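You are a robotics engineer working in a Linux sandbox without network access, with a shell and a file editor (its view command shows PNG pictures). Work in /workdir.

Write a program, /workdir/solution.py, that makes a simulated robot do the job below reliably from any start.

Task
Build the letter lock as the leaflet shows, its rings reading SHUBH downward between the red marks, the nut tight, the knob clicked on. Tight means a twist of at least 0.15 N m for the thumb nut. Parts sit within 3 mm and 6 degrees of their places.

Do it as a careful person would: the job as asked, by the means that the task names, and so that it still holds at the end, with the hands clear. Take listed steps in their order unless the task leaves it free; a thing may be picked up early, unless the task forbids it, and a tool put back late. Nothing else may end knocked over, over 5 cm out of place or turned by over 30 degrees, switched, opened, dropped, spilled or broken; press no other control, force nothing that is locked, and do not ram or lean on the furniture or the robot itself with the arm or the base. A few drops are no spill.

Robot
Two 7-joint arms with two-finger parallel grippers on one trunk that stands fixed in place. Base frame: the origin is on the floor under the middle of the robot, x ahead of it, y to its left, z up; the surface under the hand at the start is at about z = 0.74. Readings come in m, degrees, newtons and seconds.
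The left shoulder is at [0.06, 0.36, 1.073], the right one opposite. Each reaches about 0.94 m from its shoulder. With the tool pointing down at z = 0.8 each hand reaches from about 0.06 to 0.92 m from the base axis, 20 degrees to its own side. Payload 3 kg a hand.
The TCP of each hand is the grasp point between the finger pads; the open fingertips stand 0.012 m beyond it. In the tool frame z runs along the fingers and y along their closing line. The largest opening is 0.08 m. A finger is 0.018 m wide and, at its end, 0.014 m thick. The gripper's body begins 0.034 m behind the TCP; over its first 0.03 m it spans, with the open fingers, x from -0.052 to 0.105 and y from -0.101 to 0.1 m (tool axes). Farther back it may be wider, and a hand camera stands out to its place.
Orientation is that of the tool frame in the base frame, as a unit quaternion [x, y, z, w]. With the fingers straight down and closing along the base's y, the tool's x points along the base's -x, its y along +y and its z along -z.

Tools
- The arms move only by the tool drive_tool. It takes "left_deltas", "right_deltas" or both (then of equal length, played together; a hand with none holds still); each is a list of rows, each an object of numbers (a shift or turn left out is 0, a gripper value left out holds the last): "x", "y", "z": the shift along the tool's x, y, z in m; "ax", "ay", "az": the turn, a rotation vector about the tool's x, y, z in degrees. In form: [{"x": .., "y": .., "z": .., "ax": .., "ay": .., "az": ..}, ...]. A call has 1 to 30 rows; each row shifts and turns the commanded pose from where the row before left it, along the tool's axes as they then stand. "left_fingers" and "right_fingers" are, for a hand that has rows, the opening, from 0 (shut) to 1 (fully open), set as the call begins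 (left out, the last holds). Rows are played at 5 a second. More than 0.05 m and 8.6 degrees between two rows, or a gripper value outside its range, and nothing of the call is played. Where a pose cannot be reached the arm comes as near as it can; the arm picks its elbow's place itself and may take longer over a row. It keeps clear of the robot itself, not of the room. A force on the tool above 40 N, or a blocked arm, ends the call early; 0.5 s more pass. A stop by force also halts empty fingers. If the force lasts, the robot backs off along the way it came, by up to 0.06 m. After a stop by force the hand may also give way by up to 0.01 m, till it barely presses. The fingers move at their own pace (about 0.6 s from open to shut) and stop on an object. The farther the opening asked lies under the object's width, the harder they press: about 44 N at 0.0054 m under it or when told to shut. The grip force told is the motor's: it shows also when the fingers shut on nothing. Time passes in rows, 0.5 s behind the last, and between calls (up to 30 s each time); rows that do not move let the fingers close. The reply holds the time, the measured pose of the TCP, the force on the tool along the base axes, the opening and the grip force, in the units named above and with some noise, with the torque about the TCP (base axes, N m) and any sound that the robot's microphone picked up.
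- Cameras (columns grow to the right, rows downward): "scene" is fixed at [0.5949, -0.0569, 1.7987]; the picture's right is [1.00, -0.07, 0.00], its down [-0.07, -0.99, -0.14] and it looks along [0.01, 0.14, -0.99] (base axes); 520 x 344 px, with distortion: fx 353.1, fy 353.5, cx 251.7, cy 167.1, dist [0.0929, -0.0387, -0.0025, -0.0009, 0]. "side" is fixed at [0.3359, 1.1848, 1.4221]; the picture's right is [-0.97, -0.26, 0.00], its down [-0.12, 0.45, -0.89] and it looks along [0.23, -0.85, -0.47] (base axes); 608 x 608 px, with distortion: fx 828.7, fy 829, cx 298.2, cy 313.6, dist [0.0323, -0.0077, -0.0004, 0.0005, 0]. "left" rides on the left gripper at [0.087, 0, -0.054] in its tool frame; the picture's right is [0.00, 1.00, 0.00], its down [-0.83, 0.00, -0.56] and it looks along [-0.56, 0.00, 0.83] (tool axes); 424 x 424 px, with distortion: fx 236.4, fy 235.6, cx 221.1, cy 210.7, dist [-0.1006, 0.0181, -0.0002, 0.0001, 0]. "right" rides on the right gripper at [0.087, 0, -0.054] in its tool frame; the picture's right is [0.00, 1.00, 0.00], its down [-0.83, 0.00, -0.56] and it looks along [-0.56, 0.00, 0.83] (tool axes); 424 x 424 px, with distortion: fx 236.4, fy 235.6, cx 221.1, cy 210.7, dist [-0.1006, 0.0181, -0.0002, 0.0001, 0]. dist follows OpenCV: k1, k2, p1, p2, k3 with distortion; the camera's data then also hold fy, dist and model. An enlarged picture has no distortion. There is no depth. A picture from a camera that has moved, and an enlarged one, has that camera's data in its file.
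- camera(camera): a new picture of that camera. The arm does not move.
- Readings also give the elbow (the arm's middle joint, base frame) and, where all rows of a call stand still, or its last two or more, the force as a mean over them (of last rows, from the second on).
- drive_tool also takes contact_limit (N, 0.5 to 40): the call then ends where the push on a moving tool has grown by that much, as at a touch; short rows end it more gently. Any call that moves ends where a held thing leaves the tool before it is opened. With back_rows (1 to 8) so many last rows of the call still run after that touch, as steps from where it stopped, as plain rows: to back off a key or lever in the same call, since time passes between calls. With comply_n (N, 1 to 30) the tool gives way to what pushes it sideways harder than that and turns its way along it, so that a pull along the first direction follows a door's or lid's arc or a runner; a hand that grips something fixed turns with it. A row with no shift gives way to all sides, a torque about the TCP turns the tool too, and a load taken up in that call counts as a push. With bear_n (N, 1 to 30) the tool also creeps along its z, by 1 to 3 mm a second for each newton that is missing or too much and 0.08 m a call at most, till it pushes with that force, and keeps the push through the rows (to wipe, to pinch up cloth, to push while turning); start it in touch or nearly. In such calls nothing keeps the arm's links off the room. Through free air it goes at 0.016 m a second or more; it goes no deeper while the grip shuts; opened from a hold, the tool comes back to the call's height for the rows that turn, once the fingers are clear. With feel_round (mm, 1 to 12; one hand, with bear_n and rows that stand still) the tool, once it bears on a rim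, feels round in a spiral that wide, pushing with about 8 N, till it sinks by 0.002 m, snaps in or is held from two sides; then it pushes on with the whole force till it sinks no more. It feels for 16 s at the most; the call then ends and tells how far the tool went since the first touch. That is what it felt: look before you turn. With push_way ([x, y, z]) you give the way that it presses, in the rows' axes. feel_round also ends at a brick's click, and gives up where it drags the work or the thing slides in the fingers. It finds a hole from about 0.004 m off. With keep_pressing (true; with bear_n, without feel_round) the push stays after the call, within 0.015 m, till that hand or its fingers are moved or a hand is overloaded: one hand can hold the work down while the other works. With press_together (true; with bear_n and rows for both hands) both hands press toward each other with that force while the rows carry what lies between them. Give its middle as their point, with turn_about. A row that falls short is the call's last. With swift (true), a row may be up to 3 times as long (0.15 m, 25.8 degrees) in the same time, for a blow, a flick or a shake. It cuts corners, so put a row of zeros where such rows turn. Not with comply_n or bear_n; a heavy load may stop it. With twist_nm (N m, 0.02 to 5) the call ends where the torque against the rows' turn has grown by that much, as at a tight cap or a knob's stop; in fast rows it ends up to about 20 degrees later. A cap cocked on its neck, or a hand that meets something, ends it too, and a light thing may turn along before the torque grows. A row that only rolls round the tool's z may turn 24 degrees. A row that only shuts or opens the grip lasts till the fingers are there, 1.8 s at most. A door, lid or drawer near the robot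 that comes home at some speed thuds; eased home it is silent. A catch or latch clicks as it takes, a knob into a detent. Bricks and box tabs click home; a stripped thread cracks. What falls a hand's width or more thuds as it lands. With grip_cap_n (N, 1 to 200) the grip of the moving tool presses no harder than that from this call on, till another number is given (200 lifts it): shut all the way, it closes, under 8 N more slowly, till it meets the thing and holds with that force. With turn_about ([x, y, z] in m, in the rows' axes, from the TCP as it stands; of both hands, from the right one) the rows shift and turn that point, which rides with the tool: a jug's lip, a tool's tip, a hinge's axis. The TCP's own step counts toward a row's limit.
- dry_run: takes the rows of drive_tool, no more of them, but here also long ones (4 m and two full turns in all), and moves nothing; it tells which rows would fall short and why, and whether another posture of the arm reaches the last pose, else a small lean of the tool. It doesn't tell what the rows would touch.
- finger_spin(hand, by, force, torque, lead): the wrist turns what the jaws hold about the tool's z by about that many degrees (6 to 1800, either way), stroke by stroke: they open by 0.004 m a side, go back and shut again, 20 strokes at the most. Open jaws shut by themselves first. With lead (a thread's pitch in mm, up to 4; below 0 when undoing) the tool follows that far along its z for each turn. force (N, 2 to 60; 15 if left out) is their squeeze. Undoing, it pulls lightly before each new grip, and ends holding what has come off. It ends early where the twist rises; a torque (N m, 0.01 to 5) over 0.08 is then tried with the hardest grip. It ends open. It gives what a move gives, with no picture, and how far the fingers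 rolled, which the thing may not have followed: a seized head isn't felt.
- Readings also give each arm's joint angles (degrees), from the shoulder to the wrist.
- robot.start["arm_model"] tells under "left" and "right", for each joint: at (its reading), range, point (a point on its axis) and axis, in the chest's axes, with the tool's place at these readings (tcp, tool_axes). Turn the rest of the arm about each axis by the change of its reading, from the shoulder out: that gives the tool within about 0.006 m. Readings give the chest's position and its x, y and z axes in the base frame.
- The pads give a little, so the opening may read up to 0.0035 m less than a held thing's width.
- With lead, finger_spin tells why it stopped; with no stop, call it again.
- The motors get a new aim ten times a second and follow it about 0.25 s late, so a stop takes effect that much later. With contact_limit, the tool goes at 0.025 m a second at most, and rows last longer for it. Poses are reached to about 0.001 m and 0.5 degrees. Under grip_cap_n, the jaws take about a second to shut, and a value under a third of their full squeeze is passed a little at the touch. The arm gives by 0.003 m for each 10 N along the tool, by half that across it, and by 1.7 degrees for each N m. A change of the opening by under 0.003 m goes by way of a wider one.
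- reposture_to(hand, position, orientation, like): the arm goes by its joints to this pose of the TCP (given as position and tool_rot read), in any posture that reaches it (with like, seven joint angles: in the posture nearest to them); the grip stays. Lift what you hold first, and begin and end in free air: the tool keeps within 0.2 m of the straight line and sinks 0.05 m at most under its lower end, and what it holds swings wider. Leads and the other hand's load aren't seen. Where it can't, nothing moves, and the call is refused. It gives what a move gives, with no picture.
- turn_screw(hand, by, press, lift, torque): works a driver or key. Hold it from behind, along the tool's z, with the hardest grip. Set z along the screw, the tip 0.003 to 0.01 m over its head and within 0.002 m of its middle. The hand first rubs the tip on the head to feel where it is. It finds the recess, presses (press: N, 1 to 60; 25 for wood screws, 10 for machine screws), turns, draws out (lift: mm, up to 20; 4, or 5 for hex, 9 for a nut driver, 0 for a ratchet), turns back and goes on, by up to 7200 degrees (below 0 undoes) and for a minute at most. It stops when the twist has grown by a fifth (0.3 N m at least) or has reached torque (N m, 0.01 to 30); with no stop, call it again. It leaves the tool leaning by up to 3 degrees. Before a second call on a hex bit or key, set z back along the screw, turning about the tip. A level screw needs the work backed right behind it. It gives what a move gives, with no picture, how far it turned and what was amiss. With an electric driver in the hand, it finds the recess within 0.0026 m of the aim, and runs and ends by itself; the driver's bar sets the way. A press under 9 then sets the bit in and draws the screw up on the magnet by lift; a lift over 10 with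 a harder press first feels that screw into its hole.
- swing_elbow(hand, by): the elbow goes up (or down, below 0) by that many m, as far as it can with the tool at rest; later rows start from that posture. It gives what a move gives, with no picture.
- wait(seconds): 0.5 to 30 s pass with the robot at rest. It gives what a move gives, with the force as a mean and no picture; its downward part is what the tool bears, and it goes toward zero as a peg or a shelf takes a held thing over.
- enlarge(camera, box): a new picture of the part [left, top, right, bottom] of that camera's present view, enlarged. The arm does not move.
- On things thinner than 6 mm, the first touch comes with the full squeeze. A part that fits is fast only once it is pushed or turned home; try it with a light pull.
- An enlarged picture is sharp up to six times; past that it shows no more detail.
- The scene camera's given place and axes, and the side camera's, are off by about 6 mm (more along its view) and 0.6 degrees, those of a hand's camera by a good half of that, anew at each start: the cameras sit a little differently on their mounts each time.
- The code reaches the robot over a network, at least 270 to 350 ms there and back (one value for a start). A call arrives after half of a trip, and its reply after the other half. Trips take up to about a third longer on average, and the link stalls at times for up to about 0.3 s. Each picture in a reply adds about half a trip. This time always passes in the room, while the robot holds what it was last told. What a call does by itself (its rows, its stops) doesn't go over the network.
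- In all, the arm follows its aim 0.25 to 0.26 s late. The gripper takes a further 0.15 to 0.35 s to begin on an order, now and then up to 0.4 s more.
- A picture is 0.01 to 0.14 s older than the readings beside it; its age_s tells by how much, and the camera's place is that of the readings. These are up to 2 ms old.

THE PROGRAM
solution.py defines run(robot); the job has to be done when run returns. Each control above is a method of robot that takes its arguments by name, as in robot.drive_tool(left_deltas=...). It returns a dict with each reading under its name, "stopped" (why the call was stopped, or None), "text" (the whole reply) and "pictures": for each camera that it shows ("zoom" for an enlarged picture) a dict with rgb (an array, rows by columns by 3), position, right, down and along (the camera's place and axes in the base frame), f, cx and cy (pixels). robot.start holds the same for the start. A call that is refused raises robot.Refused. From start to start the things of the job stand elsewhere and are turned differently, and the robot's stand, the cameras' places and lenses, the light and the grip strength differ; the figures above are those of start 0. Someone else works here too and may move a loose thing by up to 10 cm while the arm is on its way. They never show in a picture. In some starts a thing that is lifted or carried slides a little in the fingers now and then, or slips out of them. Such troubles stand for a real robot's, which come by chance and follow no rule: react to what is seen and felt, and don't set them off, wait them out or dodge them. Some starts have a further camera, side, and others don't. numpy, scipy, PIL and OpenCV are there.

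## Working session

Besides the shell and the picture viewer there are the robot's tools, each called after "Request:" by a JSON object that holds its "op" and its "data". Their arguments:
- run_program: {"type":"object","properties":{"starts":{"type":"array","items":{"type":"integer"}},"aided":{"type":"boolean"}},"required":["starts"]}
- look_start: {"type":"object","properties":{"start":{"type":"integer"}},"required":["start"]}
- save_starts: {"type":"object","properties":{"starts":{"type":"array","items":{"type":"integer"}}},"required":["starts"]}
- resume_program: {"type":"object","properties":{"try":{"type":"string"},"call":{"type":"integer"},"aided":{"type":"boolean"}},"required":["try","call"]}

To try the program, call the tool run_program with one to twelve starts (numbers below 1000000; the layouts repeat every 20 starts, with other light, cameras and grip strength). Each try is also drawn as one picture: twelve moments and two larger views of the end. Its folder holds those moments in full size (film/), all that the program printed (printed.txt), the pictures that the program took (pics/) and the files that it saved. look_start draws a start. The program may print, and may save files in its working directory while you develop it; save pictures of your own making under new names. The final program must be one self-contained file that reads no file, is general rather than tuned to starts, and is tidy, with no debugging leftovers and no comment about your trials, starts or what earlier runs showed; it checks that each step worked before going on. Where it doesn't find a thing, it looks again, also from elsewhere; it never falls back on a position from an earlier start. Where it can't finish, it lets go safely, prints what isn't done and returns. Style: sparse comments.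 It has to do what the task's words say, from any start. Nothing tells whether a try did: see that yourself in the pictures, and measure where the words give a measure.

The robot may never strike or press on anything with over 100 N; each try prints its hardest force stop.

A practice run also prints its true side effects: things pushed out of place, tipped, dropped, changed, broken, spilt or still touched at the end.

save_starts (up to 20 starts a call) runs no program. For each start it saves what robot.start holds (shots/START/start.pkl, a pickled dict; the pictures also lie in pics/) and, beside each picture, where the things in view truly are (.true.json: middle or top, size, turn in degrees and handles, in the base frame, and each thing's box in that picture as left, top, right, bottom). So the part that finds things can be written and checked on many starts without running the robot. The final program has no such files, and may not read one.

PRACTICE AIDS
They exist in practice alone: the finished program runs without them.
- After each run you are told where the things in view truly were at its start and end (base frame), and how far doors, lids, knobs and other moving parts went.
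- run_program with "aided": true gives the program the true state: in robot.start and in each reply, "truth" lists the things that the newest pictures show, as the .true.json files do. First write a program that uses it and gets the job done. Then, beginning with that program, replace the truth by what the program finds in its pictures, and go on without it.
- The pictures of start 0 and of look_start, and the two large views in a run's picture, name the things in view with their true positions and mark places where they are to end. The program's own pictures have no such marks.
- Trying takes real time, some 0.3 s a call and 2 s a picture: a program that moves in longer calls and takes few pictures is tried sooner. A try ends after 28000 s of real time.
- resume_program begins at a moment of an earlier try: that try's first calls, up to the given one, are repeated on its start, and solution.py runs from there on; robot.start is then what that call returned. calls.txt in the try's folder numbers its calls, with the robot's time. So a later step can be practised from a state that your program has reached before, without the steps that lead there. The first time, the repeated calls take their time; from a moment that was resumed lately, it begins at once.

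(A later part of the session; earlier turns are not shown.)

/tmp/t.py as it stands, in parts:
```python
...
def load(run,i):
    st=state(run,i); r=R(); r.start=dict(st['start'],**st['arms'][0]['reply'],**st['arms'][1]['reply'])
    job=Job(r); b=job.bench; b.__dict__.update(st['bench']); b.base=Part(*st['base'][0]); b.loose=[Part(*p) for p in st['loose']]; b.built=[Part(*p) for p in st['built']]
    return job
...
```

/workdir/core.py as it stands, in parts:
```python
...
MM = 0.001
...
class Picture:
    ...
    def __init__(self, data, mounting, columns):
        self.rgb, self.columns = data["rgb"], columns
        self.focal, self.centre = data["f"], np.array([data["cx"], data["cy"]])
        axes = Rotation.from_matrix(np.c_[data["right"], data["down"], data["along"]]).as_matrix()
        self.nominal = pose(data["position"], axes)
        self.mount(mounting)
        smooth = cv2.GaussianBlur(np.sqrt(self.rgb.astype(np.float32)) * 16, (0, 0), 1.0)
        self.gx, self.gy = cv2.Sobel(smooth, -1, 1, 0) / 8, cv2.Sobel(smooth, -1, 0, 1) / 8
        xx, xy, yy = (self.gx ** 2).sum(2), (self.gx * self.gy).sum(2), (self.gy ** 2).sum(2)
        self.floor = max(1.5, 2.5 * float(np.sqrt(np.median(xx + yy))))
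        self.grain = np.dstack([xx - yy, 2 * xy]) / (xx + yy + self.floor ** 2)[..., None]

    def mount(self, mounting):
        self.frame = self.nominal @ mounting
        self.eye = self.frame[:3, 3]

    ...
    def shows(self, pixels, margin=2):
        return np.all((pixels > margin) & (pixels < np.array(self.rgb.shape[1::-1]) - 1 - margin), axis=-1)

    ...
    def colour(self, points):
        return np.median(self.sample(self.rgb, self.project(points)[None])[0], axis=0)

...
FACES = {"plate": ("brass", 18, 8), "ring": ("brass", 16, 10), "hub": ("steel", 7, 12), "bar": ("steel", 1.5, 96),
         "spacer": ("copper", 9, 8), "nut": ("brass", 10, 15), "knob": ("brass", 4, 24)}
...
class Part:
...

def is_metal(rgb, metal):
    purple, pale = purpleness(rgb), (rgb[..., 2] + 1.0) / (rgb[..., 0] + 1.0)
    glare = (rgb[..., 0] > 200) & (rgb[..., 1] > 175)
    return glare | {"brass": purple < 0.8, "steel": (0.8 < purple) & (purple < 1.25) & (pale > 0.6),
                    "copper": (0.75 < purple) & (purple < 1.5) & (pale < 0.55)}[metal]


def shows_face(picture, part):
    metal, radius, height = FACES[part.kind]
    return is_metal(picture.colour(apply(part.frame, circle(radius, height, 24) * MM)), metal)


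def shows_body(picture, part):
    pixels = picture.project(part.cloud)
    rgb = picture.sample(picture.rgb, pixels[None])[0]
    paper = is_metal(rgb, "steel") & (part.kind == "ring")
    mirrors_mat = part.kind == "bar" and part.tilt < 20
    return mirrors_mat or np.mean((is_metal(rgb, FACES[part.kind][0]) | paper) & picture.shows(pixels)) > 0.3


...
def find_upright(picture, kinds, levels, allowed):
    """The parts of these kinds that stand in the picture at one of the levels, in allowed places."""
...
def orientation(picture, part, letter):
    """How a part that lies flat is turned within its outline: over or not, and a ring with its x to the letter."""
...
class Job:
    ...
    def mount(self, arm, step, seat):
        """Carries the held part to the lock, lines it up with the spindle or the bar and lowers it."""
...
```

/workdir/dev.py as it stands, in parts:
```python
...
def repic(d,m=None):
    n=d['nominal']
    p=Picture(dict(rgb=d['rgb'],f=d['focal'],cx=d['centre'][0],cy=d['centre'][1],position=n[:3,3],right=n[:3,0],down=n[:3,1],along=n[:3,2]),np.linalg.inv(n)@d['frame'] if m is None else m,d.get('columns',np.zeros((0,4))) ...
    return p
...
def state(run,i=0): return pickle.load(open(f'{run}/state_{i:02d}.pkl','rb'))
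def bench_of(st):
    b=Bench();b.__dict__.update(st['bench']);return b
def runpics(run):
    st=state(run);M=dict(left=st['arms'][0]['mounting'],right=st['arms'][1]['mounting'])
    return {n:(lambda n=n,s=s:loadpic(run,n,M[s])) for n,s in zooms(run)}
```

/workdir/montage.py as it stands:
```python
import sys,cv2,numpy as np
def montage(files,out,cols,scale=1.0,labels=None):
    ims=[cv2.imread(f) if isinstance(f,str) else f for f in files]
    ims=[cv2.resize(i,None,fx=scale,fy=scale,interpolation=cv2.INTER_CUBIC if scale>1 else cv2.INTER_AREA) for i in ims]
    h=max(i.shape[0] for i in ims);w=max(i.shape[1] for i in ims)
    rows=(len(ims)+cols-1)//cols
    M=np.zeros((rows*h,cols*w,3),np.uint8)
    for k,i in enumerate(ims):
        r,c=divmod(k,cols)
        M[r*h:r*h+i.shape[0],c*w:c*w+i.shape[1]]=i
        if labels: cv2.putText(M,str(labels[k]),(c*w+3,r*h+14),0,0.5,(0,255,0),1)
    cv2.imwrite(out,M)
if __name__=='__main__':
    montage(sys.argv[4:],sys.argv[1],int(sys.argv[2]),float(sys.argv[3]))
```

```bash
cd /workdir && for s in 46 53 54 72 79 70; do echo "--- $s"; awk '/== step 13/{f=1} f' runs/019_start$s/log.txt | grep -E 'twist|spin|CHECK|grip|== step|finger_spin|seated' | cut -c1-220; done; cat dev.py
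```

```text
--- 46
 611 1448.0 == step 13 nut call 611
 624 1480.5 grip 28.10 22.3 [-1.1  0.3  0.2]
 634 1495.8 seated [ 0.2 -1.3 -3.1] 0.22
 636 1500.1 seated [ 0.9 -0.  -3.5] 0.25
 652 1555.6 grip 28.20 21.6 [-0.1 -0.3 -0.6]
 660 1569.9 seated [ 0.1 -3.6 -2.5] 0.23
 662 1574.2 seated [ 0.6 -0.1 -3.1] 0.26
 678 1620.8 grip 28.40 22.6 [ 0.6  0.4 -0.2]
 688 1637.7 seated [ 0.1 -4.8 -2.4] 0.40
 690 1642.0 seated [-1.9  3.8  5.7] 0.56
 710 1722.6 grip 29.00 22.0 [0.7 0.2 0.5]
 721 1753.2 grip 29.80 21.9 [-1.4 -0.8 -0.1]
 730 1775.2 seated [ 0.1  4.1 -2.5] 0.22
 732 1779.3 seated [-0.  -0.3 -3.3] 0.23
 748 1823.8 grip 29.10 22.1 [-0.7  0.2 -0.5]
 759 1846.4 twist 6.72 0.01 0.07 False 29.30
 760 1866.1 spin [679.2  13.2 872.9] 45.20 360.00 3 None
 761 1897.1 spin [678.   14.  871.5] 44.80 360.00 3 None
 762 1926.8 spin [678.5  13.9 870.5] 44.70 360.00 3 None
 763 1955.8 spin [678.5  13.7 869.7] 44.60 360.00 3 None
 764 1986.6 spin [678.3  13.7 869.3] 44.30 360.00 3 None
   [765 finger_spin] the twist at the wrist rose to the torque asked for 
 765 2026.3 spin [678.4  13.7 867.9] 44.20 318.00 4 None
 769 2035.8 seated [ 1.1  0.2 -0.2] 1.02
 777 2051.8 grip 29.20 21.7 [ 0.9 -0.3  0.3]
 778 2055.0 twist -0.15 -0.01 -0.11 True 28.40
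 783 2063.7 seated [0.8 0.  0. ] 1.03
 783 2063.7 == step 14 knob call 783
 796 2096.2 grip 16.40 21.9 [-0.6  0.3 -0.6]
 815 2131.7 seated [-0.3 -0.7  0.7] 1.07
 815 2131.7 == step 15 end call 815
 820 2146.2 seated [ 0.3  0.  -0.2] 1.14
 829 2169.9 grip 16.20 22.0 [ 0.9 -0.6  0.5]
 830 2172.7 CHECK knob True rose 0.00 None False
 835 2180.1 seated [-0.4 -0.1  0.8] 1.04
 846 2206.7 grip 29.50 21.7 [ 1.2 -0.1 -0.3]
 861 2227.7 CHECK nut undo 0.02 [-11. -10. -13. -11.  -7.  -6.  -9.  -3.  -5.  -5.  -1.  -6. -12. -24.]
--- 53
 645 1528.9 == step 13 nut call 645
 658 1563.7 grip 29.00 21.2 [-0.1 -0.8 -0.4]
 667 1580.7 seated [ 0.2 -6.8 -2.3] 0.26
 669 1585.1 seated [ 1.9 -0.1 -2.3] 0.25
 683 1627.9 grip 28.80 21.3 [ 0.8 -0.4 -0.4]
 689 1638.2 seated [ 0.4 -7.1 -3.2] 0.28
 691 1642.5 seated [ 1.7 -0.1 -2.4] 0.24
 705 1690.8 grip 28.90 21.3 [ 0.1 -1.1 -0.4]
 717 1726.8 grip 29.30 21.0 [0.3 0.3 3.7]
 731 1769.0 seated [ 0.1  0.6 -3.1] 0.22
 733 1773.2 seated [-0.6  0.6 -2.9] 0.22
 747 1811.2 grip 29.90 20.9 [0.9 1.3 0.1]
 758 1833.7 twist 6.60 0.04 0.01 False 29.90
 759 1863.1 spin [628.7  12.5 872.1] 45.50 360.00 4 None
 760 1893.7 spin [628.8  12.8 870.8] 45.50 360.00 4 None
 761 1924.1 spin [629.3  13.1 870.6] 45.70 360.00 4 None
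 762 1956.3 spin [628.7  12.7 870.5] 46.00 360.00 4 None
 763 1988.0 spin [628.5  13.  869.2] 44.80 360.00 4 None
 764 2018.4 spin [628.4  13.5 868. ] 44.30 360.00 4 None
   [765 finger_spin] the twist at the wrist rose to the torque asked for 
 765 2031.7 spin [628.6  13.  868.1] 43.80 2.00 2 None
 769 2040.1 seated [-0.2  0.1  0.4] 0.85
 777 2055.9 grip 29.30 21.2 [ 0.5 -0.2  1. ]
 778 2062.7 twist 0.41 0.00 -0.07 True 28.20
 783 2071.8 seated [0.3 0.4 0.2] 0.89
 783 2071.8 == step 14 knob call 783
 796 2103.2 grip 16.50 21.5 [-0.6  0.5  0.8]
 815 2139.2 seated [-0.8 -0.1  1. ] 0.87
 815 2139.2 == step 15 end call 815
 820 2153.1 seated [-0.5 -0.2  0.2] 1.00
 829 2175.8 grip 15.80 21.4 [ 2.4 -1.2  0.2]
 830 2178.8 CHECK knob True rose 0.00 None False
 835 2186.1 seated [-0.1 -0.1  1.6] 0.93
 845 2212.5 grip 29.50 20.8 [-1.  -0.5  0.7]
 860 2233.9 CHECK nut undo 0.04 [-11.  -7. -10.  -8.  -6.  -8.  -8.  -9. -11.  -7.  -1.  -9. -19. -23.]
--- 54
 533 1222.7 == step 13 nut call 533
 546 1255.0 grip 28.60 43.2 [ 0.1  0.  -0.2]
 556 1271.6 seated [ 0.1 -1.5 -2.8] 0.23
 558 1276.0 seated [ 0.8 -0.1 -3.5] 0.25
 573 1335.4 grip 28.20 42.9 [-0.3 -0.1 -0.2]
 584 1368.3 grip 28.30 43.0 [-2.1  0.  -0.1]
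 598 1408.1 seated [ 0.1 -0.7 -3.1] 0.22
 600 1412.2 seated [ 1.2  0.1 -3.8] 0.27
 614 1450.5 grip 28.50 42.8 [-0.4 -0.6 -0.9]
 625 1471.8 twist 7.28 0.02 -0.01 False 28.50
 626 1501.9 spin [678.8  13.6 871.4] 44.70 360.00 4 None
 627 1532.5 spin [678.9  13.3 869.8] 44.90 360.00 4 None
 628 1563.1 spin [678.8  13.6 868.2] 44.90 360.00 4 None
 629 1593.7 spin [678.8  13.6 866.9] 45.00 360.00 4 None
 630 1624.7 spin [678.8  13.7 865.5] 45.00 360.00 4 None
   [631 finger_spin] the twist at the wrist rose to the torque asked for 
 631 1664.7 spin [679.9  14.3 863.5] 44.90 334.00 5 None
 635 1669.6 seated [ 0.4 -0.   0.1] 1.03
 645 1693.9 grip 28.00 42.9 [ 1.6  0.7 -0.1]
 646 1695.3 twist 0.08 0.00 -0.09 True 28.00
 651 1703.0 seated [0.4 0.4 0.1] 1.00
 651 1703.0 == step 14 knob call 651
 664 1738.2 grip 16.20 43.1 [-0.6  0.   0.2]
 674 1759.1 seated [-1.   4.3 -6.3] 0.18
 676 1762.9 seated [-4.5 -0.9 -2.1] 0.19
 692 1820.2 grip 15.80 42.8 [-0.3  0.6  0.4]
 712 1860.3 seated [ 0.1 -0.1  0. ] 1.07
 712 1860.3 == step 15 end call 712
 717 1874.7 seated [-0.1  0.1 -0. ] 1.12
 726 1897.8 grip 15.80 43.4 [-0.5  0.2  0. ]
 727 1900.0 CHECK knob True rose 0.10 None False
 732 1909.5 seated [ 0.2 -0.2  0.2] 1.04
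 742 1934.1 grip 28.60 43.1 [2.4 0.1 3.1]
 757 1955.4 CHECK nut undo 0.04 [ -8. -15. -14. -11.  -5. -11. -15. -14. -11.  -8. -19. -16. -13. -12.]
--- 72
 560 1339.8 == step 13 nut call 560
 574 1375.7 grip 29.10 40.2 [ 0.1  0.5 -0.5]
 585 1398.3 twist 6.42 -0.02 -0.02 False 29.10
 586 1429.0 spin [729.4 -36.6 871.6] 44.80 360.00 4 None
 587 1462.4 spin [729.3 -36.5 870.1] 44.90 360.00 4 None
 588 1495.4 spin [729.1 -36.4 868.8] 44.80 360.00 4 None
 589 1528.3 spin [728.5 -36.8 867.7] 44.80 360.00 4 None
 590 1560.4 spin [728.8 -36.6 867.2] 44.80 360.00 4 None
 591 1592.2 spin [729.9 -36.6 865.9] 44.80 360.00 4 None
   [592 finger_spin] the twist at the wrist rose to the torque asked for 
 592 1631.5 spin [729.6 -37.2 866.6] 44.80 142.00 5 None
 596 1637.6 seated [-0.7  0.4  0.5] 1.03
 604 1651.8 grip 28.90 39.9 [ 0.2 -0.6  1. ]
 605 1653.2 twist 0.52 0.04 0.01 True 28.90
 610 1659.8 seated [-0.4  0.5  0.3] 1.00
 610 1659.8 == step 14 knob call 610
 623 1692.5 grip 15.90 39.9 [-1.   0.2  0. ]
 642 1730.8 seated [-0.5 -0.1 -0.1] 1.09
 642 1730.8 == step 15 end call 642
 646 1737.6 seated [-0.5 -0.   0.1] 1.10
 654 1754.6 grip 16.00 39.9 [0.2 0.  0.2]
 655 1757.1 CHECK knob True rose 0.20 None False
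 660 1766.1 seated [ 0.1 -0.2  0.4] 1.03
 668 1779.9 grip 28.30 40.8 [-0.1  0.  -0.4]
 683 1801.5 CHECK nut undo 0.03 [-14.  -8.  -4.  -7. -18. -17. -23. -23. -21. -15. -19. -16. -15.  -5.]
--- 79
 646 1533.5 == step 13 nut call 646
 660 1569.7 grip 28.10 41.8 [-0.3 -0.5  0.7]
 671 1592.6 twist 6.32 -0.01 0.06 False 28.10
 672 1631.5 spin [729.5 -87.2 871.4] 44.60 360.00 4 None
 673 1662.9 spin [729.7 -86.1 870.7] 44.60 360.00 4 None
 674 1694.0 spin [729.5 -86.6 869.2] 44.60 360.00 4 None
 675 1725.3 spin [729.7 -86.4 867.7] 44.60 360.00 4 None
 676 1756.4 spin [729.7 -86.9 866.5] 44.50 360.00 4 None
   [677 finger_spin] the twist at the wrist rose to the torque asked for 
 677 1794.8 spin [729.8 -86.8 865. ] 44.50 302.00 5 None
 681 1800.8 seated [0.4 0.8 0.1] 0.96
 689 1817.9 grip 29.00 41.9 [-2.3  0.3 -0.3]
 690 1822.5 twist 0.36 -0.01 0.03 True 28.10
 695 1830.9 seated [0.1 1.5 0.5] 0.94
 695 1830.9 == step 14 knob call 695
 708 1863.6 grip 16.20 41.7 [ 0.4 -0.5 -0.2]
 718 1880.6 seated [ 0.4 -3.7  1.8] 0.17
 720 1884.8 seated [ 3.2 -1.9 -2.3] 0.18
 737 1936.5 grip 16.00 41.9 [-0.9 -0.3  0.1]
 756 1974.9 seated [0.5 0.7 0.3] 1.09
 756 1974.9 == step 15 end call 756
 760 1981.3 seated [0.2 0.7 0.4] 1.08
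 768 1998.0 grip 15.60 41.9 [ 0.1 -0.4  0.5]
 769 2000.8 CHECK knob True rose 0.20 None False
 774 2009.8 seated [1.3 0.8 0.5] 0.93
 782 2023.4 grip 28.30 42.2 [ 0.3 -2.4 -0.5]
 797 2044.9 CHECK nut undo -0.03 [ -3.  -5. -11. -11. -15. -13. -15. -13. -14. -13.  -7. -11.  -6. -10.]
--- 70
 733 1717.1 == step 13 nut call 733
 746 1749.2 grip 28.50 43.2 [-1.  -0.1  2.3]
 758 1774.1 twist 6.83 0.02 0.04 False 28.50
 759 1803.5 spin [629.3  64.4 873.3] 44.40 360.00 4 None
 760 1834.2 spin [628.8  63.8 872.5] 44.70 360.00 4 None
 761 1865.6 spin [628.7  64.7 871.8] 43.90 360.00 4 None
 762 1897.3 spin [629.3  63.3 870.9] 44.80 360.00 4 None
 763 1928.3 spin [629.4  64.2 869.9] 44.80 360.00 4 None
 764 1959.7 spin [629.6  64.1 868.3] 44.30 360.00 4 None
 765 1998.6 spin [627.   67.6 868.2] 45.30 360.00 5 None
   [766 finger_spin] the twist at the wrist rose to the torque asked for 
 766 2041.7 spin [628.6  63.6 868.9] 45.30 273.00 4 None
 770 2046.7 seated [ 0.1 -0.2  0.3] 1.05
 780 2070.5 grip 29.10 43.1 [-0.7 -1.9  0.4]
 781 2073.9 twist 0.25 -0.03 -0.08 True 28.40
 786 2080.8 seated [ 0.7 -0.   0.2] 0.97
 786 2080.8 == step 14 knob call 786
 799 2111.7 grip 15.80 43.1 [ 0.6 -0.3  0.2]
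 811 2131.2 seated [-0.6 -5.4 -1.4] 0.20
 813 2135.6 seated [ 3.7 -0.7 -3.4] 0.37
 831 2200.9 grip 15.50 42.5 [-0.8 -0.1  0. ]
 842 2232.0 seated [-1.2 -5.6 -0.6] 0.21
 844 2236.2 seated [ 4.1 -5.3  0.7] 0.34
 858 2271.6 grip 15.50 42.8 [-1.   0.2  0.4]
 877 2308.9 seated [-0.7 -0.7 -0.2] 1.13
 877 2308.9 == step 15 end call 877
 881 2316.4 seated [-0.8 -0.7  0.1] 1.13
 889 2333.1 grip 15.60 43.2 [0.4 0.7 0.1]
 890 2335.8 CHECK knob True rose 0.10 None False
 895 2345.4 seated [ 0.1 -0.6  0.1] 0.92
 903 2359.8 grip 28.70 43.2 [-2.  -0.6  0.9]
 918 2381.4 CHECK nut undo 0.01 [ -1.  -5.  -7. -12. -13. -11. -14. -12. -13. -13. -14. -17. -11. -13.]
from core import *
import pickle,time,sys,glob
from montage import montage
np.set_printoptions(precision=2,suppress=True,linewidth=200)
def repic(d,m=None):
    n=d['nominal']
    p=Picture(dict(rgb=d['rgb'],f=d['focal'],cx=d['centre'][0],cy=d['centre'][1],position=n[:3,3],right=n[:3,0],down=n[:3,1],along=n[:3,2]),np.linalg.inv(n)@d['frame'] if m is None else m,d.get('columns',np.zeros((0,4))))
    return p
def overlay(pic,items,s=1,hidden=None):
    im=cv2.resize(pic.rgb[...,::-1],None,fx=s,fy=s,interpolation=cv2.INTER_CUBIC)
    for shape,frame in items:
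        e=visible_edges(pic,shape,frame,hidden)
        for p in pic.project(apply(frame,e[:,:3])): cv2.circle(im,tuple(np.round(((p+.5)*s-.5)*4).astype(int)),3,(0,255,0),-1,cv2.LINE_AA,2)
    return im
NAMES={'steel hub':'hub','letter ring':'ring','copper spacer':'spacer','shackle bar':'bar','end plate':'plate','thumb nut':'nut','bar knob':'knob','lock spindle':'base'}
import json,os,core
from PIL import Image
core.note=lambda *a:None
def loadpic(run,n,m=None):
    d=json.load(open(f'{run}/pics/{n:03d}_zoom.json'));d['rgb']=np.array(Image.open(f'{run}/pics/{n:03d}_zoom.png').convert('RGB'))
    return Picture(d,np.eye(4) if m is None else m,np.zeros((0,4)))
def calls(run): return open(f'{run}/calls.txt').read().splitlines()
def zooms(run):
    ns=sorted(int(os.path.basename(f).split('_')[0]) for f in glob.glob(f'{run}/pics/*_zoom.png'))
    sides=open(f'{run}/sides.txt').read().split() if os.path.exists(f'{run}/sides.txt') else ['left']*6+['right']*200
    return list(zip(ns,sides))
def state(run,i=0): return pickle.load(open(f'{run}/state_{i:02d}.pkl','rb'))
def bench_of(st):
    b=Bench();b.__dict__.update(st['bench']);return b
def runpics(run):
    st=state(run);M=dict(left=st['arms'][0]['mounting'],right=st['arms'][1]['mounting'])
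    return {n:(lambda n=n,s=s:loadpic(run,n,M[s])) for n,s in zooms(run)}
```

```bash
cd /workdir && python3 -c "
import cv2,numpy as np
ims=[cv2.resize(cv2.imread(f'runs/019_start{s}/front.png'),(420,420)) for s in (46,53,54,70,72,79)]
cv2.imwrite('v/front6.png',np.vstack([np.hstack(ims[:3]),np.hstack(ims[3:])]))"
```

```text
(no output)
```

View /workdir/v/front6.png

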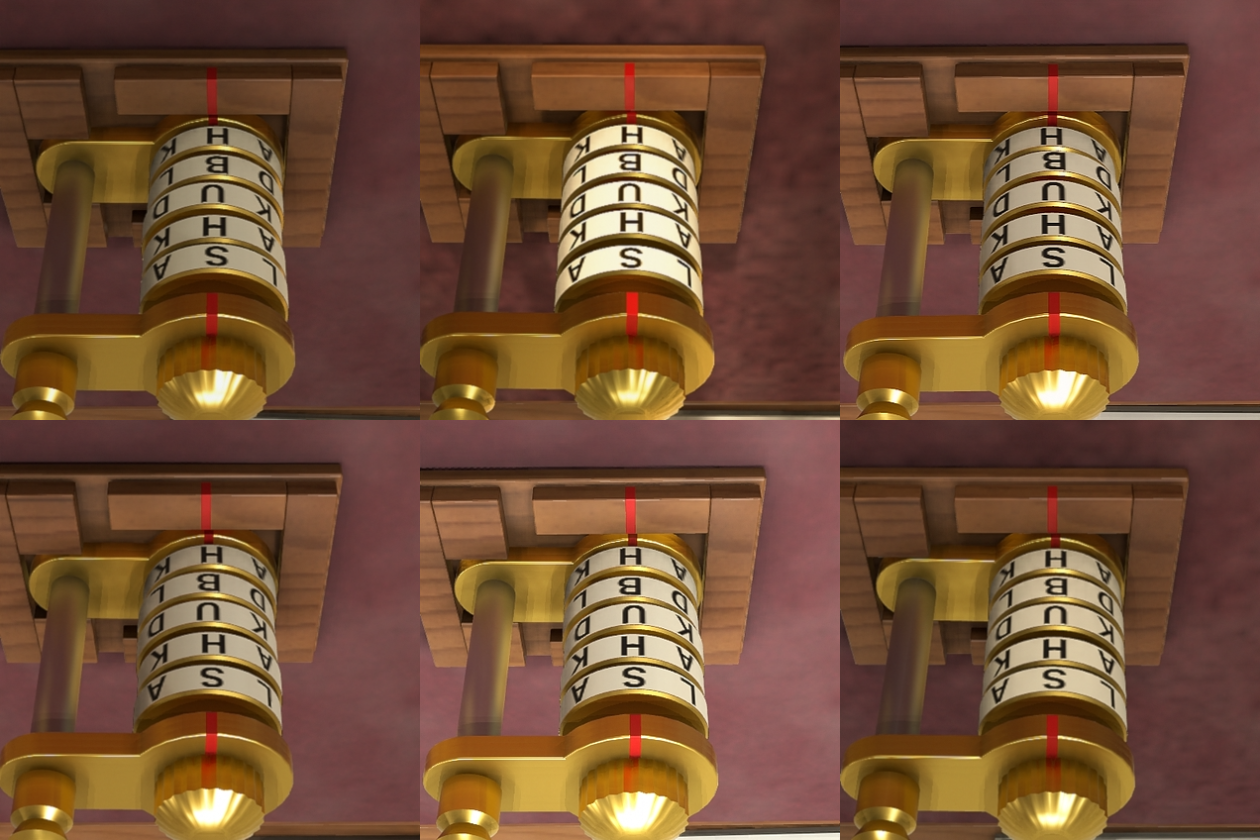

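```bash
cd /workdir && cat t_det.py | head -60; cat t_survey.py | head -50; sed -n 778,790p runs/019_start53/calls.txt | cut -c1-150; tail -30 runs/019_start74/log.txt | cut -c1-200
```

```text
from dev import *
SLIDE=[(8,0,0,0,0,0),(0,8,0,0,0,0)];RISE=[(0,0,2,0,0,0)];SPIN=[(0,0,0,0,0,5)]
def spots(picture, shape, z, axes=np.eye(3), blocks=4, least=0.25):
    size=picture.rgb.shape[0]/blocks;found=[];reach=int(size/2)+3
    middle=axes@(shape.height/2*UP)
    for block in np.ndindex(blocks,blocks):
        pixel=(np.array(block)+.5)*size
        frame=pose(picture.ground(pixel,z+middle[2])-middle,axes)
        scores=picture.match(*picture.trace(frame,shape.edges(apply(np.linalg.inv(frame),picture.eye))),reach)
        for row,column in np.argwhere((scores>least)&(scores==cv2.dilate(scores,np.ones((15,15),np.uint8)))):
            found.append((scores[row,column],pose(picture.ground(pixel+[column-reach,row-reach],z+middle[2])-middle,axes)))
    return sorted(found,key=lambda f:-f[0])
DISC=Turned((0,0),(23.7,0),(23.7,8,True),(0,8))
mat=.7585;res={}
for s in sys.argv[1:]:
    o=pickle.load(open(glob.glob(f'runs/*_start{s}/survey.pkl')[-1],'rb'))
    T=[(NAMES.get(t['name']),np.array(t['centre'])) for t in o['truth']]
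    t0=time.time()
    for side,P,d in o['tiles']:
        pic=repic(d,o['cal'][side])
        for kind,z in (('base',mat+.006),('plate',mat+.009),('ring',mat),('hub',mat),('spacer',mat),('spacer',.74),('nut',mat),('knob',mat),('bar',mat+.004)):
            sh=SHAPES[kind];done=[]
            for sc,f in spots(pic,DISC if kind in('base','plate') else sh,z,blocks=6 if kind=='bar' else 4)[:14]:
                if any(gap(f[:3,3],q)<.008 for q in done): continue
                done.append(f[:3,3]);fr=SLIDE+RISE
                if kind in('base','plate'):
                    f=max((f@pose(axes=turn('z',a)) for a in range(0,360,4)),key=lambda f:edge_support(pic,SHAPES['plate'],f));fr=fr+SPIN
                g,sup=fit_shape([pic],sh,f,fr)
                c=g[:3,3]+(g[:3,0]*.018 if kind in('base','plate') else 0)
                near=min(T,key=lambda t:gap(t[1],c));e=gap(near[1],c)
                lab='OK' if near[0]==kind and e<.006 else (near[0] if e<.035 else 'bg')
                
                e=sh.edges(apply(np.linalg.inv(g),pic.eye))[0]
                if pic.shows(pic.project(apply(g,e))).mean()<.95: continue
                r,h={'ring':(16,10),'hub':(7,12),'spacer':(9,8),'nut':(10,15),'knob':(4,24),'bar':(1.5,96)}.get(kind,(18,8))
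                col=pic.colour(apply(g,circle(r,h,24)*MM)).astype(float)+1;out=pic.colour(apply(g,circle(sh.radius/MM+6,4,24)*MM)).astype(float)+1
                res.setdefault((kind,lab),[]).append((round(sup,2),int(col[0]),round(float(col[1]/col[0]),2),round(float(col[2]/col[1]),2),round(float(out[1]/out[0]),2)))

for kind in SHAPES:
    v=np.array(res[kind,'OK']);v=v[v[:,0]>.4];print(kind,len(v),'min',v.min(0),'max',v.max(0))
    print('    ',{l:max(v) for (k,l),v in res.items() if k==kind and l!='OK' and max(v)[0]>.45})
import pickle
def run(robot):
    arms={s:Arm(robot,s) for s in ('left','right')}
    mat=TABLE_Z+MAT_THICKNESS;floor=mat+CLEARANCE
    out=dict(tiles=[],cal={},truth=[])
    for a in arms.values(): a.travel(a.home,floor)
    T={}
    for t in robot.start['truth']: T.setdefault(t['name'],[]).append(np.array(t['centre']))
    out['truth']=robot.start['truth']
    for side,ys in (('left',(0.42,0.21,0.0)),('right',(-0.42,-0.21))):
        a=arms[side]
        for i,y in enumerate(ys):
            for x in (0.55,0.78)[::1-2*(i%2)]:
                P=np.array([x,y,mat])
                f,c=a.best_viewpoint(P,0.34,rise=8)
                a.travel(f,floor);pic=a.look(P,0.145);out['tiles'].append((side,P,pic.__dict__|dict(gx=0,gy=0,grain=0)))
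        kind,name=(('hub','steel hub') if side=='left' else ('ring','letter ring'))
        P=min(T[name],key=lambda p:gap(p,a.chain.points[0]));g=pose(np.r_[P[:2]+.003,mat])
        pics=[];s=1 if side=='left' else -1
        for yaw,lean,d,rise in ((-70,0,.22,0),(-70,30,.22,0),(0,10,.34,25),(0,-10,.22,-20),(70,0,.22,0),(85,40,.2,-15),(85,40,.33,20)):
            f,_=a.viewpoint(P,d,s*yaw,lean,rise);st=a.chain.inverse([a.raised(f,floor)])[1][0]
            if st>1: print('skip',yaw,lean,st);continue
            a.travel(f,floor);pics.append(a.look(P,SHAPES[kind].radius+.012))
        m,fr,sc=fit_mounting(pics,SHAPES[kind],g,np.eye(4));a.mounting=m;out['cal'][side]=m
        out['cal'+side]=[p.__dict__|dict(gx=0,gy=0,grain=0) for p in pics],g
        print(side,(m[:3,3]/MM).round(1),rotation_vector(m[:3,:3]).round(2),(fr[:3,3]/MM).round(1),P,round(sc,2),a.reading('joint angles'))
        tp=pose(np.r_[T['lock spindle'][0][:2]+[-0.02,0.36*s],mat+0.02],tool_axes(0,0))
        a.travel(tp,floor,opening=0.02);a.move([tp]);r=a.follow([shifted(tp,-0.012*UP)],step=0.0005,contact_limit=2)
        print('touch',r,a.pose[2,3]-0.012,a.reading('ft_force'))
        a.travel(a.home,floor,opening=0.08);print(a.reading('joint angles'),a.reply['time_s'])
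    pickle.dump(out,open('survey.pkl','wb'))
778 2062.7 s drive_tool
779 2065.1 s drive_tool
780 2066.7 s drive_tool
781 2067.8 s drive_tool
782 2071.8 s drive_tool
783 2072.2 s enlarge
784 2077.2 s drive_tool
785 2081.2 s drive_tool
786 2081.6 s enlarge
787 2086.8 s drive_tool
788 2087.1 s enlarge
789 2090.7 s drive_tool
790 2092.7 s drive_tool
1001 2752.3 astray plate 1.14 [616.3  -2.1 892.2] tilt 21.40 [16.1  0.7  5.9] [False, False] 0.00 False
1005 2762.8 astray plate 1.37 [678.9  -4.6 768.1] tilt 0.80 [53.8 57.8 38.2] [True, True] 0.67 True
1011 2779.8 astray plate 0.71 [942.6 124.1 760.1] tilt 26.07 [ 6.3 18.4 12.4] [False, True] 0.22 False
1016 2797.3 astray plate 2.04 [659.7  14.7 826.4] tilt 11.53 [12.7 11.2  5.3] [True, True] 0.18 False
1020 2805.3 astray plate 1.36 [678.9  -4.6 768.2] tilt 0.62 [53.4 58.6 40.6] [True, True] 0.68 True
1063 2902.6 map kn61 nu82
1069 2965.3 astray plate 0.62 [688.5 -53.4 792.4] tilt 17.37 [21.9  4.4  4.1] [False, False] 0.18 False
1074 2981.1 astray plate 0.53 [701.9   6.2 774.3] tilt 15.96 [19.1  8.   9.5] [False, False] 0.20 False
1079 2996.5 astray plate 1.36 [660.1   9.7 771.9] tilt 12.20 [43.8 13.6  9.6] [True, True] 0.33 False
1084 3013.8 astray plate 0.60 [734.  -43.7 889.5] tilt 17.46 [17.1  5.5  1.1] [False, False] 0.14 False
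1088 3026.3 astray plate 1.22 [679.1  36.1 781.3] tilt 16.66 [18.7 11.5 13.2] [False, True] 0.28 False
1093 3042.4 astray plate 0.49 [919.7 120.3 770.9] tilt 12.01 [18.  17.5 17.7] [True, False] 0.26 False
1098 3059.8 astray plate 0.49 [706.6 -29.8 773.9] tilt 22.45 [16.6  4.3 10.5] [True, False] 0.19 False
1102 3071.9 astray plate 0.69 [686.7   6.3 802.9] tilt 28.04 [29.2  8.3  7.5] [True, True] 0.28 False
1107 3088.5 astray plate 0.59 [933.9 134.8 780.8] tilt 29.88 [13.7 15.9 15.6] [True, True] 0.23 False
1112 3105.8 astray plate 0.41 [654.7 -17.6 772.9] tilt 21.19 [12.   2.7 14.9] [False, False] 0.19 False
1116 3116.9 astray plate 0.43 [680.8 -13.8 774.8] tilt 16.26 [22.5  9.5  3.2] [True, True] 0.18 False
1121 3131.9 astray plate 1.55 [679.2  -6.5 825.7] tilt 8.57 [10.1 22.1 10. ] [False, True] 0.23 False
1125 3142.1 astray plate 0.51 [895.1  50.6 772.8] tilt 32.45 [13.3  9.9 10.8] [True, True] 0.18 False
1129 3153.1 astray plate 0.63 [666.5  39.1 893.7] tilt 29.24 [7.9 1.8 4.7] [False, False] 0.13 False
1129 3153.1 TROUBLE Trouble('no plate was found')
1129 3153.1 Traceback (most recent call last):
  File "solution.py", line 1832, in run
    snapshot(job, index); job.fit(job.steps[index])
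                          ~~~~~~~^^^^^^^^^^^^^^^^^^
  File "solution.py", line 1737, in fit
    raise Trouble(f"the {step} could not be fitted")
<run_path>.Trouble: the plate could not be fitted

1130 3158.6 finished
```

```bash
cd /workdir && ls runs | tr '\n' ' '; du -sh runs; df -h . | tail -1; cat t_read.py; cat t_fallen.py
```

```text
002_start0 003_start0 004_start0 005_start0 006_start0 007_start1 007_start17 007_start19 007_start8 008_start0 008_start3 009_start0 009_start12 009_start3 009_start6 010_start12 010_start3 010_start6 011_start6 012_start10 012_start2 012_start3 012_start4 012_start5 012_start6 012_start7 012_start9 013_start10 013_start11 013_start13 013_start14 014_start0 014_start10 014_start19 014_start2 014_start3 014_start8 015_start13 015_start15 015_start16 015_start18 015_start21 015_start23 015_start31 015_start32 015_start34 015_start37 016_start40 016_start41 016_start43 016_start45 016_start46 016_start47 016_start49 016_start52 016_start53 016_start54 016_start55 016_start58 017_start46 017_start53 018_start100 018_start101 018_start102 018_start103 018_start104 018_start105 018_start106 018_start107 018_start108 018_start109 018_start110 018_start111 019_start46 019_start53 019_start54 019_start58 019_start62 019_start64 019_start70 019_start72 019_start74 019_start76 019_start77 019_start79 5.0G	runs
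/dev/vda        252G  6.4G   75G   8% /
from dev import *
c=np.load('cal0.npy')[1];M=nudged(np.eye(4),c)
out=pickle.load(open('runs/004_start0/rings.pkl','rb'));r=[]
for yaw,t,d in out:
    pic=Picture(d,M);g=pose(np.r_[t['centre'][:2],.7585])
    f,s=fit_shape([pic],SHAPES['ring'],g,SLIDE+RISE,reach=.004)
    b,m=read_ring(pic,f);r.append((wrap(b-t['yaw']-22.5),m,s,90-angle_between(pic.eye-f[:3,3],UP)))
r=np.array(r);print(r.min(0),r.max(0),r.mean(0),r.std(0))
for s in (1,8,17,19):
    o=pickle.load(open(f'runs/007_start{s}/survey.pkl','rb'));t0=time.time();A=[]
    for side,P,d in o['tiles']: A+=find_parts(repic(d,o['cal'][side]),list(FACES),[.7585,.74])
    A=distinct(A);print(s,round(time.time()-t0),sorted((p.kind,round(p.support,2),round(p.frame[2,3]*1000)) for p in A))
from dev import *
def one(f):
    d=pickle.load(open(f,'rb')); run=os.path.dirname(f); st=state(run); b=bench_of(st)
    b.holders={}; b.base=Part(*st['base'][0]); b.loose=[Part(k,fr,0.8) for k,fr in d['loose']]
    pics=[repic(p) for p in d['pics']]; t=d['truth']; c=np.array(t['centre']); kind=d['kind']; t0=time.time()
    P=[]; above=pics[0]
    for g in find_fallen(above,kind,b.levels_near(0 if above.shows(above.project(b.base.middle)) else 1),b.admits):
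        merit,best=max(((x.clarity+x.all_round_clarity(above),x) for x in g),key=lambda m:m[0])
        taken=any(o.overlaps(best) and not o.doubted for o in b.parts)
        P.append((merit*(0.7 if taken else 1),g,best))
    P.sort(key=lambda p:-p[0]); t1=time.time()
    near=[i for i,p in enumerate(P) if gap(p[2].middle,c)<(0.03 if kind=="bar" else 0.014)]
    if not near: return f,f"{kind} tilt {t['tilt']} MISSED of {len(P)}",overlay(pics[1],[])
    while True:
        part=settle(pics[0],pics[1:],P[near[0]][1],b.likelihood)
        if part.stands_out(pics,1) or len(near)==1: break
        near.pop(0)
    return f,f"{kind} z {c[2]*1e3:.0f} tilt {t['tilt']} rank {near[0]} merit {P[near[0]][0]:.2f} -> tilt {part.tilt:.0f} err {np.linalg.norm(part.middle-c)/MM:.1f} clar {part.clarity:.2f} round {np.array([part.all_round_clarity(p) for p in pics])} body {sum(shows_body(p,part) for p in pics)} {part.stands_out(pics,1)} t {t1-t0:.0f}",overlay(pics[1],[(part.shape,part.frame)])
if __name__=='__main__':
    from multiprocessing import Pool
    cv2.setNumThreads(1); ims=[]
    for f,txt,im in Pool(2).imap(one,sorted(glob.glob(sys.argv[1] if len(sys.argv)>1 else 'runs/013_*/drop_*.pkl'))):
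        print(f[14:16],f[-6:-4],txt,flush=True); ims.append(cv2.resize(im,(200,200),interpolation=cv2.INTER_AREA))
    montage(ims,'v/m.png',8)
```

```bash
cd /workdir && cat > /tmp/w.py <<'E'
import sys; sys.path.insert(0,'/workdir')
from dev import *
for run in sorted(glob.glob('runs/01[5689]_*')):
    fs=sorted(glob.glob(run+'/pics/*_zoom.png'),key=lambda f:int(os.path.basename(f).split('_')[0]))[:10]
    W=[]
    for f in fs:
        im=cv2.medianBlur(cv2.imread(f),5)[...,::-1]
        k=np.unravel_index(im.sum(2).argmax(),im.shape[:2]); W.append(im[k])
    W=np.array(W); print(run[5:],W[:,1], W[W[:,1].argmax()])
E
python3 /tmp/w.py
```

```text
Traceback (most recent call last):
  File "/tmp/w.py", line 9, in <module>
    W=np.array(W); print(run[5:],W[:,1], W[W[:,1].argmax()])
                                 ~^^^^^
IndexError: too many indices for array: array is 1-dimensional, but 2 were indexed
```

```bash
cd /workdir && python3 - <<'E'
from dev import *
P=runpics('runs/019_start74'); ims=[]
for n in (10,652,659,740):
    ims.append(cv2.resize(P[n]().rgb[...,::-1],(450,450)))
cv2.imwrite('v/m.png',np.hstack(ims))
E
```

```text
(no output)
```

View /workdir/v/m.png

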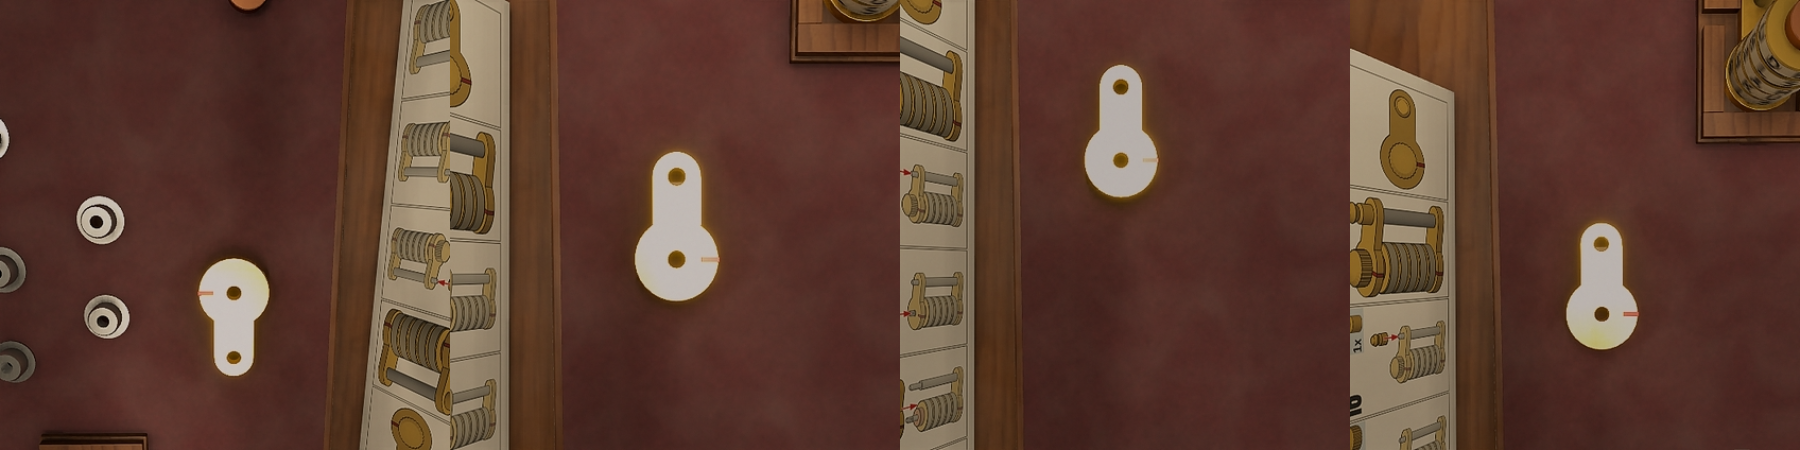

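```bash
cd /workdir && sed -i "s/    W=\[\]/    W=[]\n    if not fs: print(run,'no pics'); continue/" /tmp/w.py && python3 /tmp/w.py
```

```text
runs/015_start13 no pics
runs/015_start15 no pics
runs/015_start16 no pics
runs/015_start18 no pics
runs/015_start21 no pics
runs/015_start23 no pics
runs/015_start31 no pics
runs/015_start32 no pics
runs/015_start34 no pics
runs/015_start37 no pics
016_start40 [241 255 255 245 244 242 237 252 141 142] [255 255 255]
016_start41 [144 146 255 255 185 255 255 255 255 255] [255 255 249]
016_start43 [255 254 255 255 255 254 255 254 254 253] [255 255 255]
016_start45 [124 144 240 239 237 255 255 255 255 255] [255 255 255]
016_start46 [220 242 234 242 165 240 248 255 255 255] [255 255 255]
016_start47 [175 239 255 255 229 255 244 244 236 239] [255 255 252]
016_start49 [255 211 255 255 239 255 249 255 255 255] [255 255 255]
016_start52 [228 187 255 244 211 255 255 255 255 244] [255 255 255]
016_start53 [108 251 227 239 220 231 255 255 235 239] [247 255 253]
016_start54 [255 221 255 255 215 255 255 249 255 251] [255 255 255]
016_start55 [255 236 255 255 255 233 255 255 171 153] [255 255 255]
016_start58 [255 255 255 255 216 221 245 250 159 119] [255 255 255]
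018_start100 [255 255 255 245 218 226 207 219 168 179] [255 255 255]
018_start101 [157 163 255 255 204 255 255 255 255 255] [255 255 255]
018_start102 [255 196 255 254 234 255 255 255 149 125] [255 255 255]
018_start103 [196 232 244 255 239 255 255 255 255 255] [255 255 255]
018_start104 [255 255 253 245 242 255 255 255 158 150] [255 255 255]
018_start105 [162 191 239 242 255 255 255 255 255 255] [255 255 255]
018_start106 [171 200 243 255 236 248 251 255 255 243] [255 255 255]
018_start107 [155 196 255 240 214 251 254 250 239 232] [255 255 248]
018_start108 [255 250 238 255 186 236 255 243 178 158] [255 255 243]
018_start109 [252 196 247 255 252 252 255 255 255 255] [255 255 255]
018_start110 [253 255 244 246 234 235 233 233 184 213] [252 255 246]
018_start111 [179 248 255 255 250 255 240 255 255 255] [255 255 255]
019_start46 [217 243 234 242 165 240 248 255 255 255] [255 255 255]
019_start53 [108 251 229 239 221 229 255 255 234 239] [247 255 252]
019_start54 [255 219 255 255 218 255 255 249 255 251] [255 255 255]
019_start58 [255 255 255 255 222 221 245 250 151 127] [255 255 255]
019_start62 [255 230 255 255 255 251 235 221 136 152] [255 255 255]
019_start64 [248 255 255 255 255 243 255 253 128 148] [255 255 255]
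019_start70 [255 223 255 255 253 255 255 255 153 135] [255 255 255]
019_start72 [215 180 231 255 255 255 255 255 255 255] [255 255 249]
019_start74 [191 126 192 171 255 255 255 255 255 255] [255 255 255]
019_start76 [225 229 225 231 252 250 255 243 128 143] [254 255 255]
019_start77 [169 207 255 255 235 255 255 245 223 228] [255 255 255]
019_start79 [255 255 248 255 187 245 255 236 233 255] [255 255 219]
```

```bash
cd /workdir && python3 - <<'E'
import re
def sub(f,a,b,n=1):
    s=open(f).read(); assert s.count(a)>=1,(f,a); 
    if n==1: assert s.count(a)==1,(f,a,s.count(a))
    open(f,'w').write(s.replace(a,b))
sub('src/b_vision.py','''        self.mount(mounting)
        smooth''','''        self.mount(mounting)
        self.glare = np.clip(0.87 * cv2.medianBlur(self.rgb, 5)[..., :2].max(axis=(0, 1)), (140, 130), (200, 175))
        smooth''')
sub('src/bb_parts.py','def is_metal(rgb, metal):','def is_metal(picture, rgb, metal):')
sub('src/bb_parts.py','glare = (rgb[..., 0] > 200) & (rgb[..., 1] > 175)','glare = (rgb[..., :2] > picture.glare).all(axis=-1)')
sub('src/bb_parts.py','return is_metal(picture.colour(','return is_metal(picture, picture.colour(')
sub('src/bb_parts.py','''    paper = is_metal(rgb, "steel") & (part.kind == "ring")
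    mirrors_mat = part.kind == "bar" and part.tilt < 20
    return mirrors_mat or np.mean((is_metal(rgb, FACES[part.kind][0]) | paper) & picture.shows(pixels)) > 0.3''','''    metal = is_metal(picture, rgb, FACES[part.kind][0])
    paper = is_metal(picture, rgb, "steel") & (part.kind == "ring")
    mirrors_mat = part.kind == "bar" and part.tilt < 20
    return mirrors_mat or np.mean((metal | paper) & picture.shows(pixels)) > 0.3''')
E
./mk.sh 15; python3 - <<'E'
from dev import *
run='runs/019_start74'; P=runpics(run); st=state(run); b=bench_of(st); b.base=Part(*st['base'][0])
for n in (10,652,659,740):
    p=P[n](); print(n,p.glare,[(x.kind,x.middle/MM,round(x.support,2)) for x in find_upright(p,FACES,b.levels,b.allows)])
import core
core.note=print
for n in ('0427','0457','0507','0509'):
    d,fr=pickle.load(open(f'runs/019_start62/fit_{n}.pkl','rb')); p=repic(d); part=Part('ring',fr[0]); print(n,fr[0][:3,3]/MM,fr[0][2,2])
    orientation(p,part,'S')
E
grep -n "read\|examine ring" runs/019_start62/log.txt | tail -40 | cut -c1-150
```

```text
1838 solution.py
10 [176.61 167.91] [('plate', array([783.6 , 150.03, 771.  ]), np.float64(0.93)), ('hub', array([693.83, 215.23, 764.7 ]), np.float64(0.86)), ('hub', array([693.6 , 147.17, 764.7 ]), np.float64(0.84)), ('hub', array([623.4 , 113.25, 764.7 ]), np.float64(0.8))]
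652 [171.39 161.82] [('plate', array([784.39, 149.42, 771.  ]), np.float64(0.91))]
659 [160.08 153.99] [('plate', array([784.37, 149.44, 771.  ]), np.float64(0.91))]
740 [168.78 156.6 ] [('plate', array([784.66, 149.59, 771.  ]), np.float64(0.92))]
0427 [ 648.14 -203.55  757.64] 1.0
read 0.9110548 0.32893413
read 0.6368442 0.003228724
0457 [624.29   7.65 782.81] -1.0
read 0.68960434 0.23686919
read 0.43256778 0.019720167
0507 [565.94 237.09 759.3 ] 1.0
read 0.35150543 0.030962318
read 0.5615245 0.18803552
0509 [566.24 235.46 759.29] 1.0
read 0.4376994 0.008963734
read 0.5249573 0.026260018
384: 709 1855.8 examine ring [566.1 237.1 759. ] 1.04 tilt 0.00
385: 711 1860.3 read 0.44 0.01
386: 711 1860.3 read 0.54 0.04
387: 711 1860.3 examine ring [566.2 235.4 759.3] 1.06 tilt 0.00
389: 737 1931.1 read 0.35 0.03
390: 737 1931.1 read 0.56 0.19
391: 737 1931.1 examine ring [565.7 236.9 759.4] 1.03 tilt 0.00
392: 739 1935.6 read 0.43 0.01
393: 739 1935.6 read 0.54 0.03
394: 739 1935.6 examine ring [566.1 235.4 759.7] 1.06 tilt 0.00
406: 831 2238.1 read 0.34 0.01
407: 831 2238.1 read 0.54 0.17
408: 831 2238.1 examine ring [565.7 237.  759.2] 1.03 tilt 0.00
409: 833 2242.6 read 0.43 0.01
410: 833 2242.6 read 0.53 0.03
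411: 833 2242.6 examine ring [566.2 235.4 759.4] 1.04 tilt 0.00
429: 906 2487.5 read 0.34 0.03
430: 906 2487.5 read 0.54 0.17
431: 906 2487.5 examine ring [565.7 236.8 759.2] 1.02 tilt 0.00
432: 908 2491.9 read 0.41 0.00
433: 908 2491.9 read 0.53 0.05
434: 908 2491.9 examine ring [566.1 235.4 759.5] 1.07 tilt 0.00
436: 934 2567.8 read 0.35 0.03
437: 934 2567.8 read 0.52 0.16
438: 934 2567.8 examine ring [566.  236.9 758.9] 1.04 tilt 0.00
439: 936 2572.1 read 0.41 0.01
440: 936 2572.1 read 0.53 0.03
441: 936 2572.1 examine ring [566.3 235.5 759.5] 1.02 tilt 0.00
445: 952 2649.6 read 0.35 0.03
446: 952 2649.6 read 0.55 0.18
447: 952 2649.6 examine ring [565.9 236.9 759. ] 1.03 tilt 0.00
448: 954 2653.9 read 0.43 0.01
449: 954 2653.9 read 0.53 0.04
450: 954 2653.9 examine ring [566.  235.3 759.8] 1.05 tilt 0.00
459:1026 2868.0 read 0.34 0.03
460:1026 2868.0 read 0.50 0.13
461:1026 2868.0 examine ring [565.9 236.9 759.2] 1.04 tilt 0.00
462:1028 2872.2 read 0.43 0.01
463:1028 2872.2 read 0.52 0.02
464:1028 2872.2 examine ring [566.1 235.3 759.4] 1.05 tilt 0.00
```

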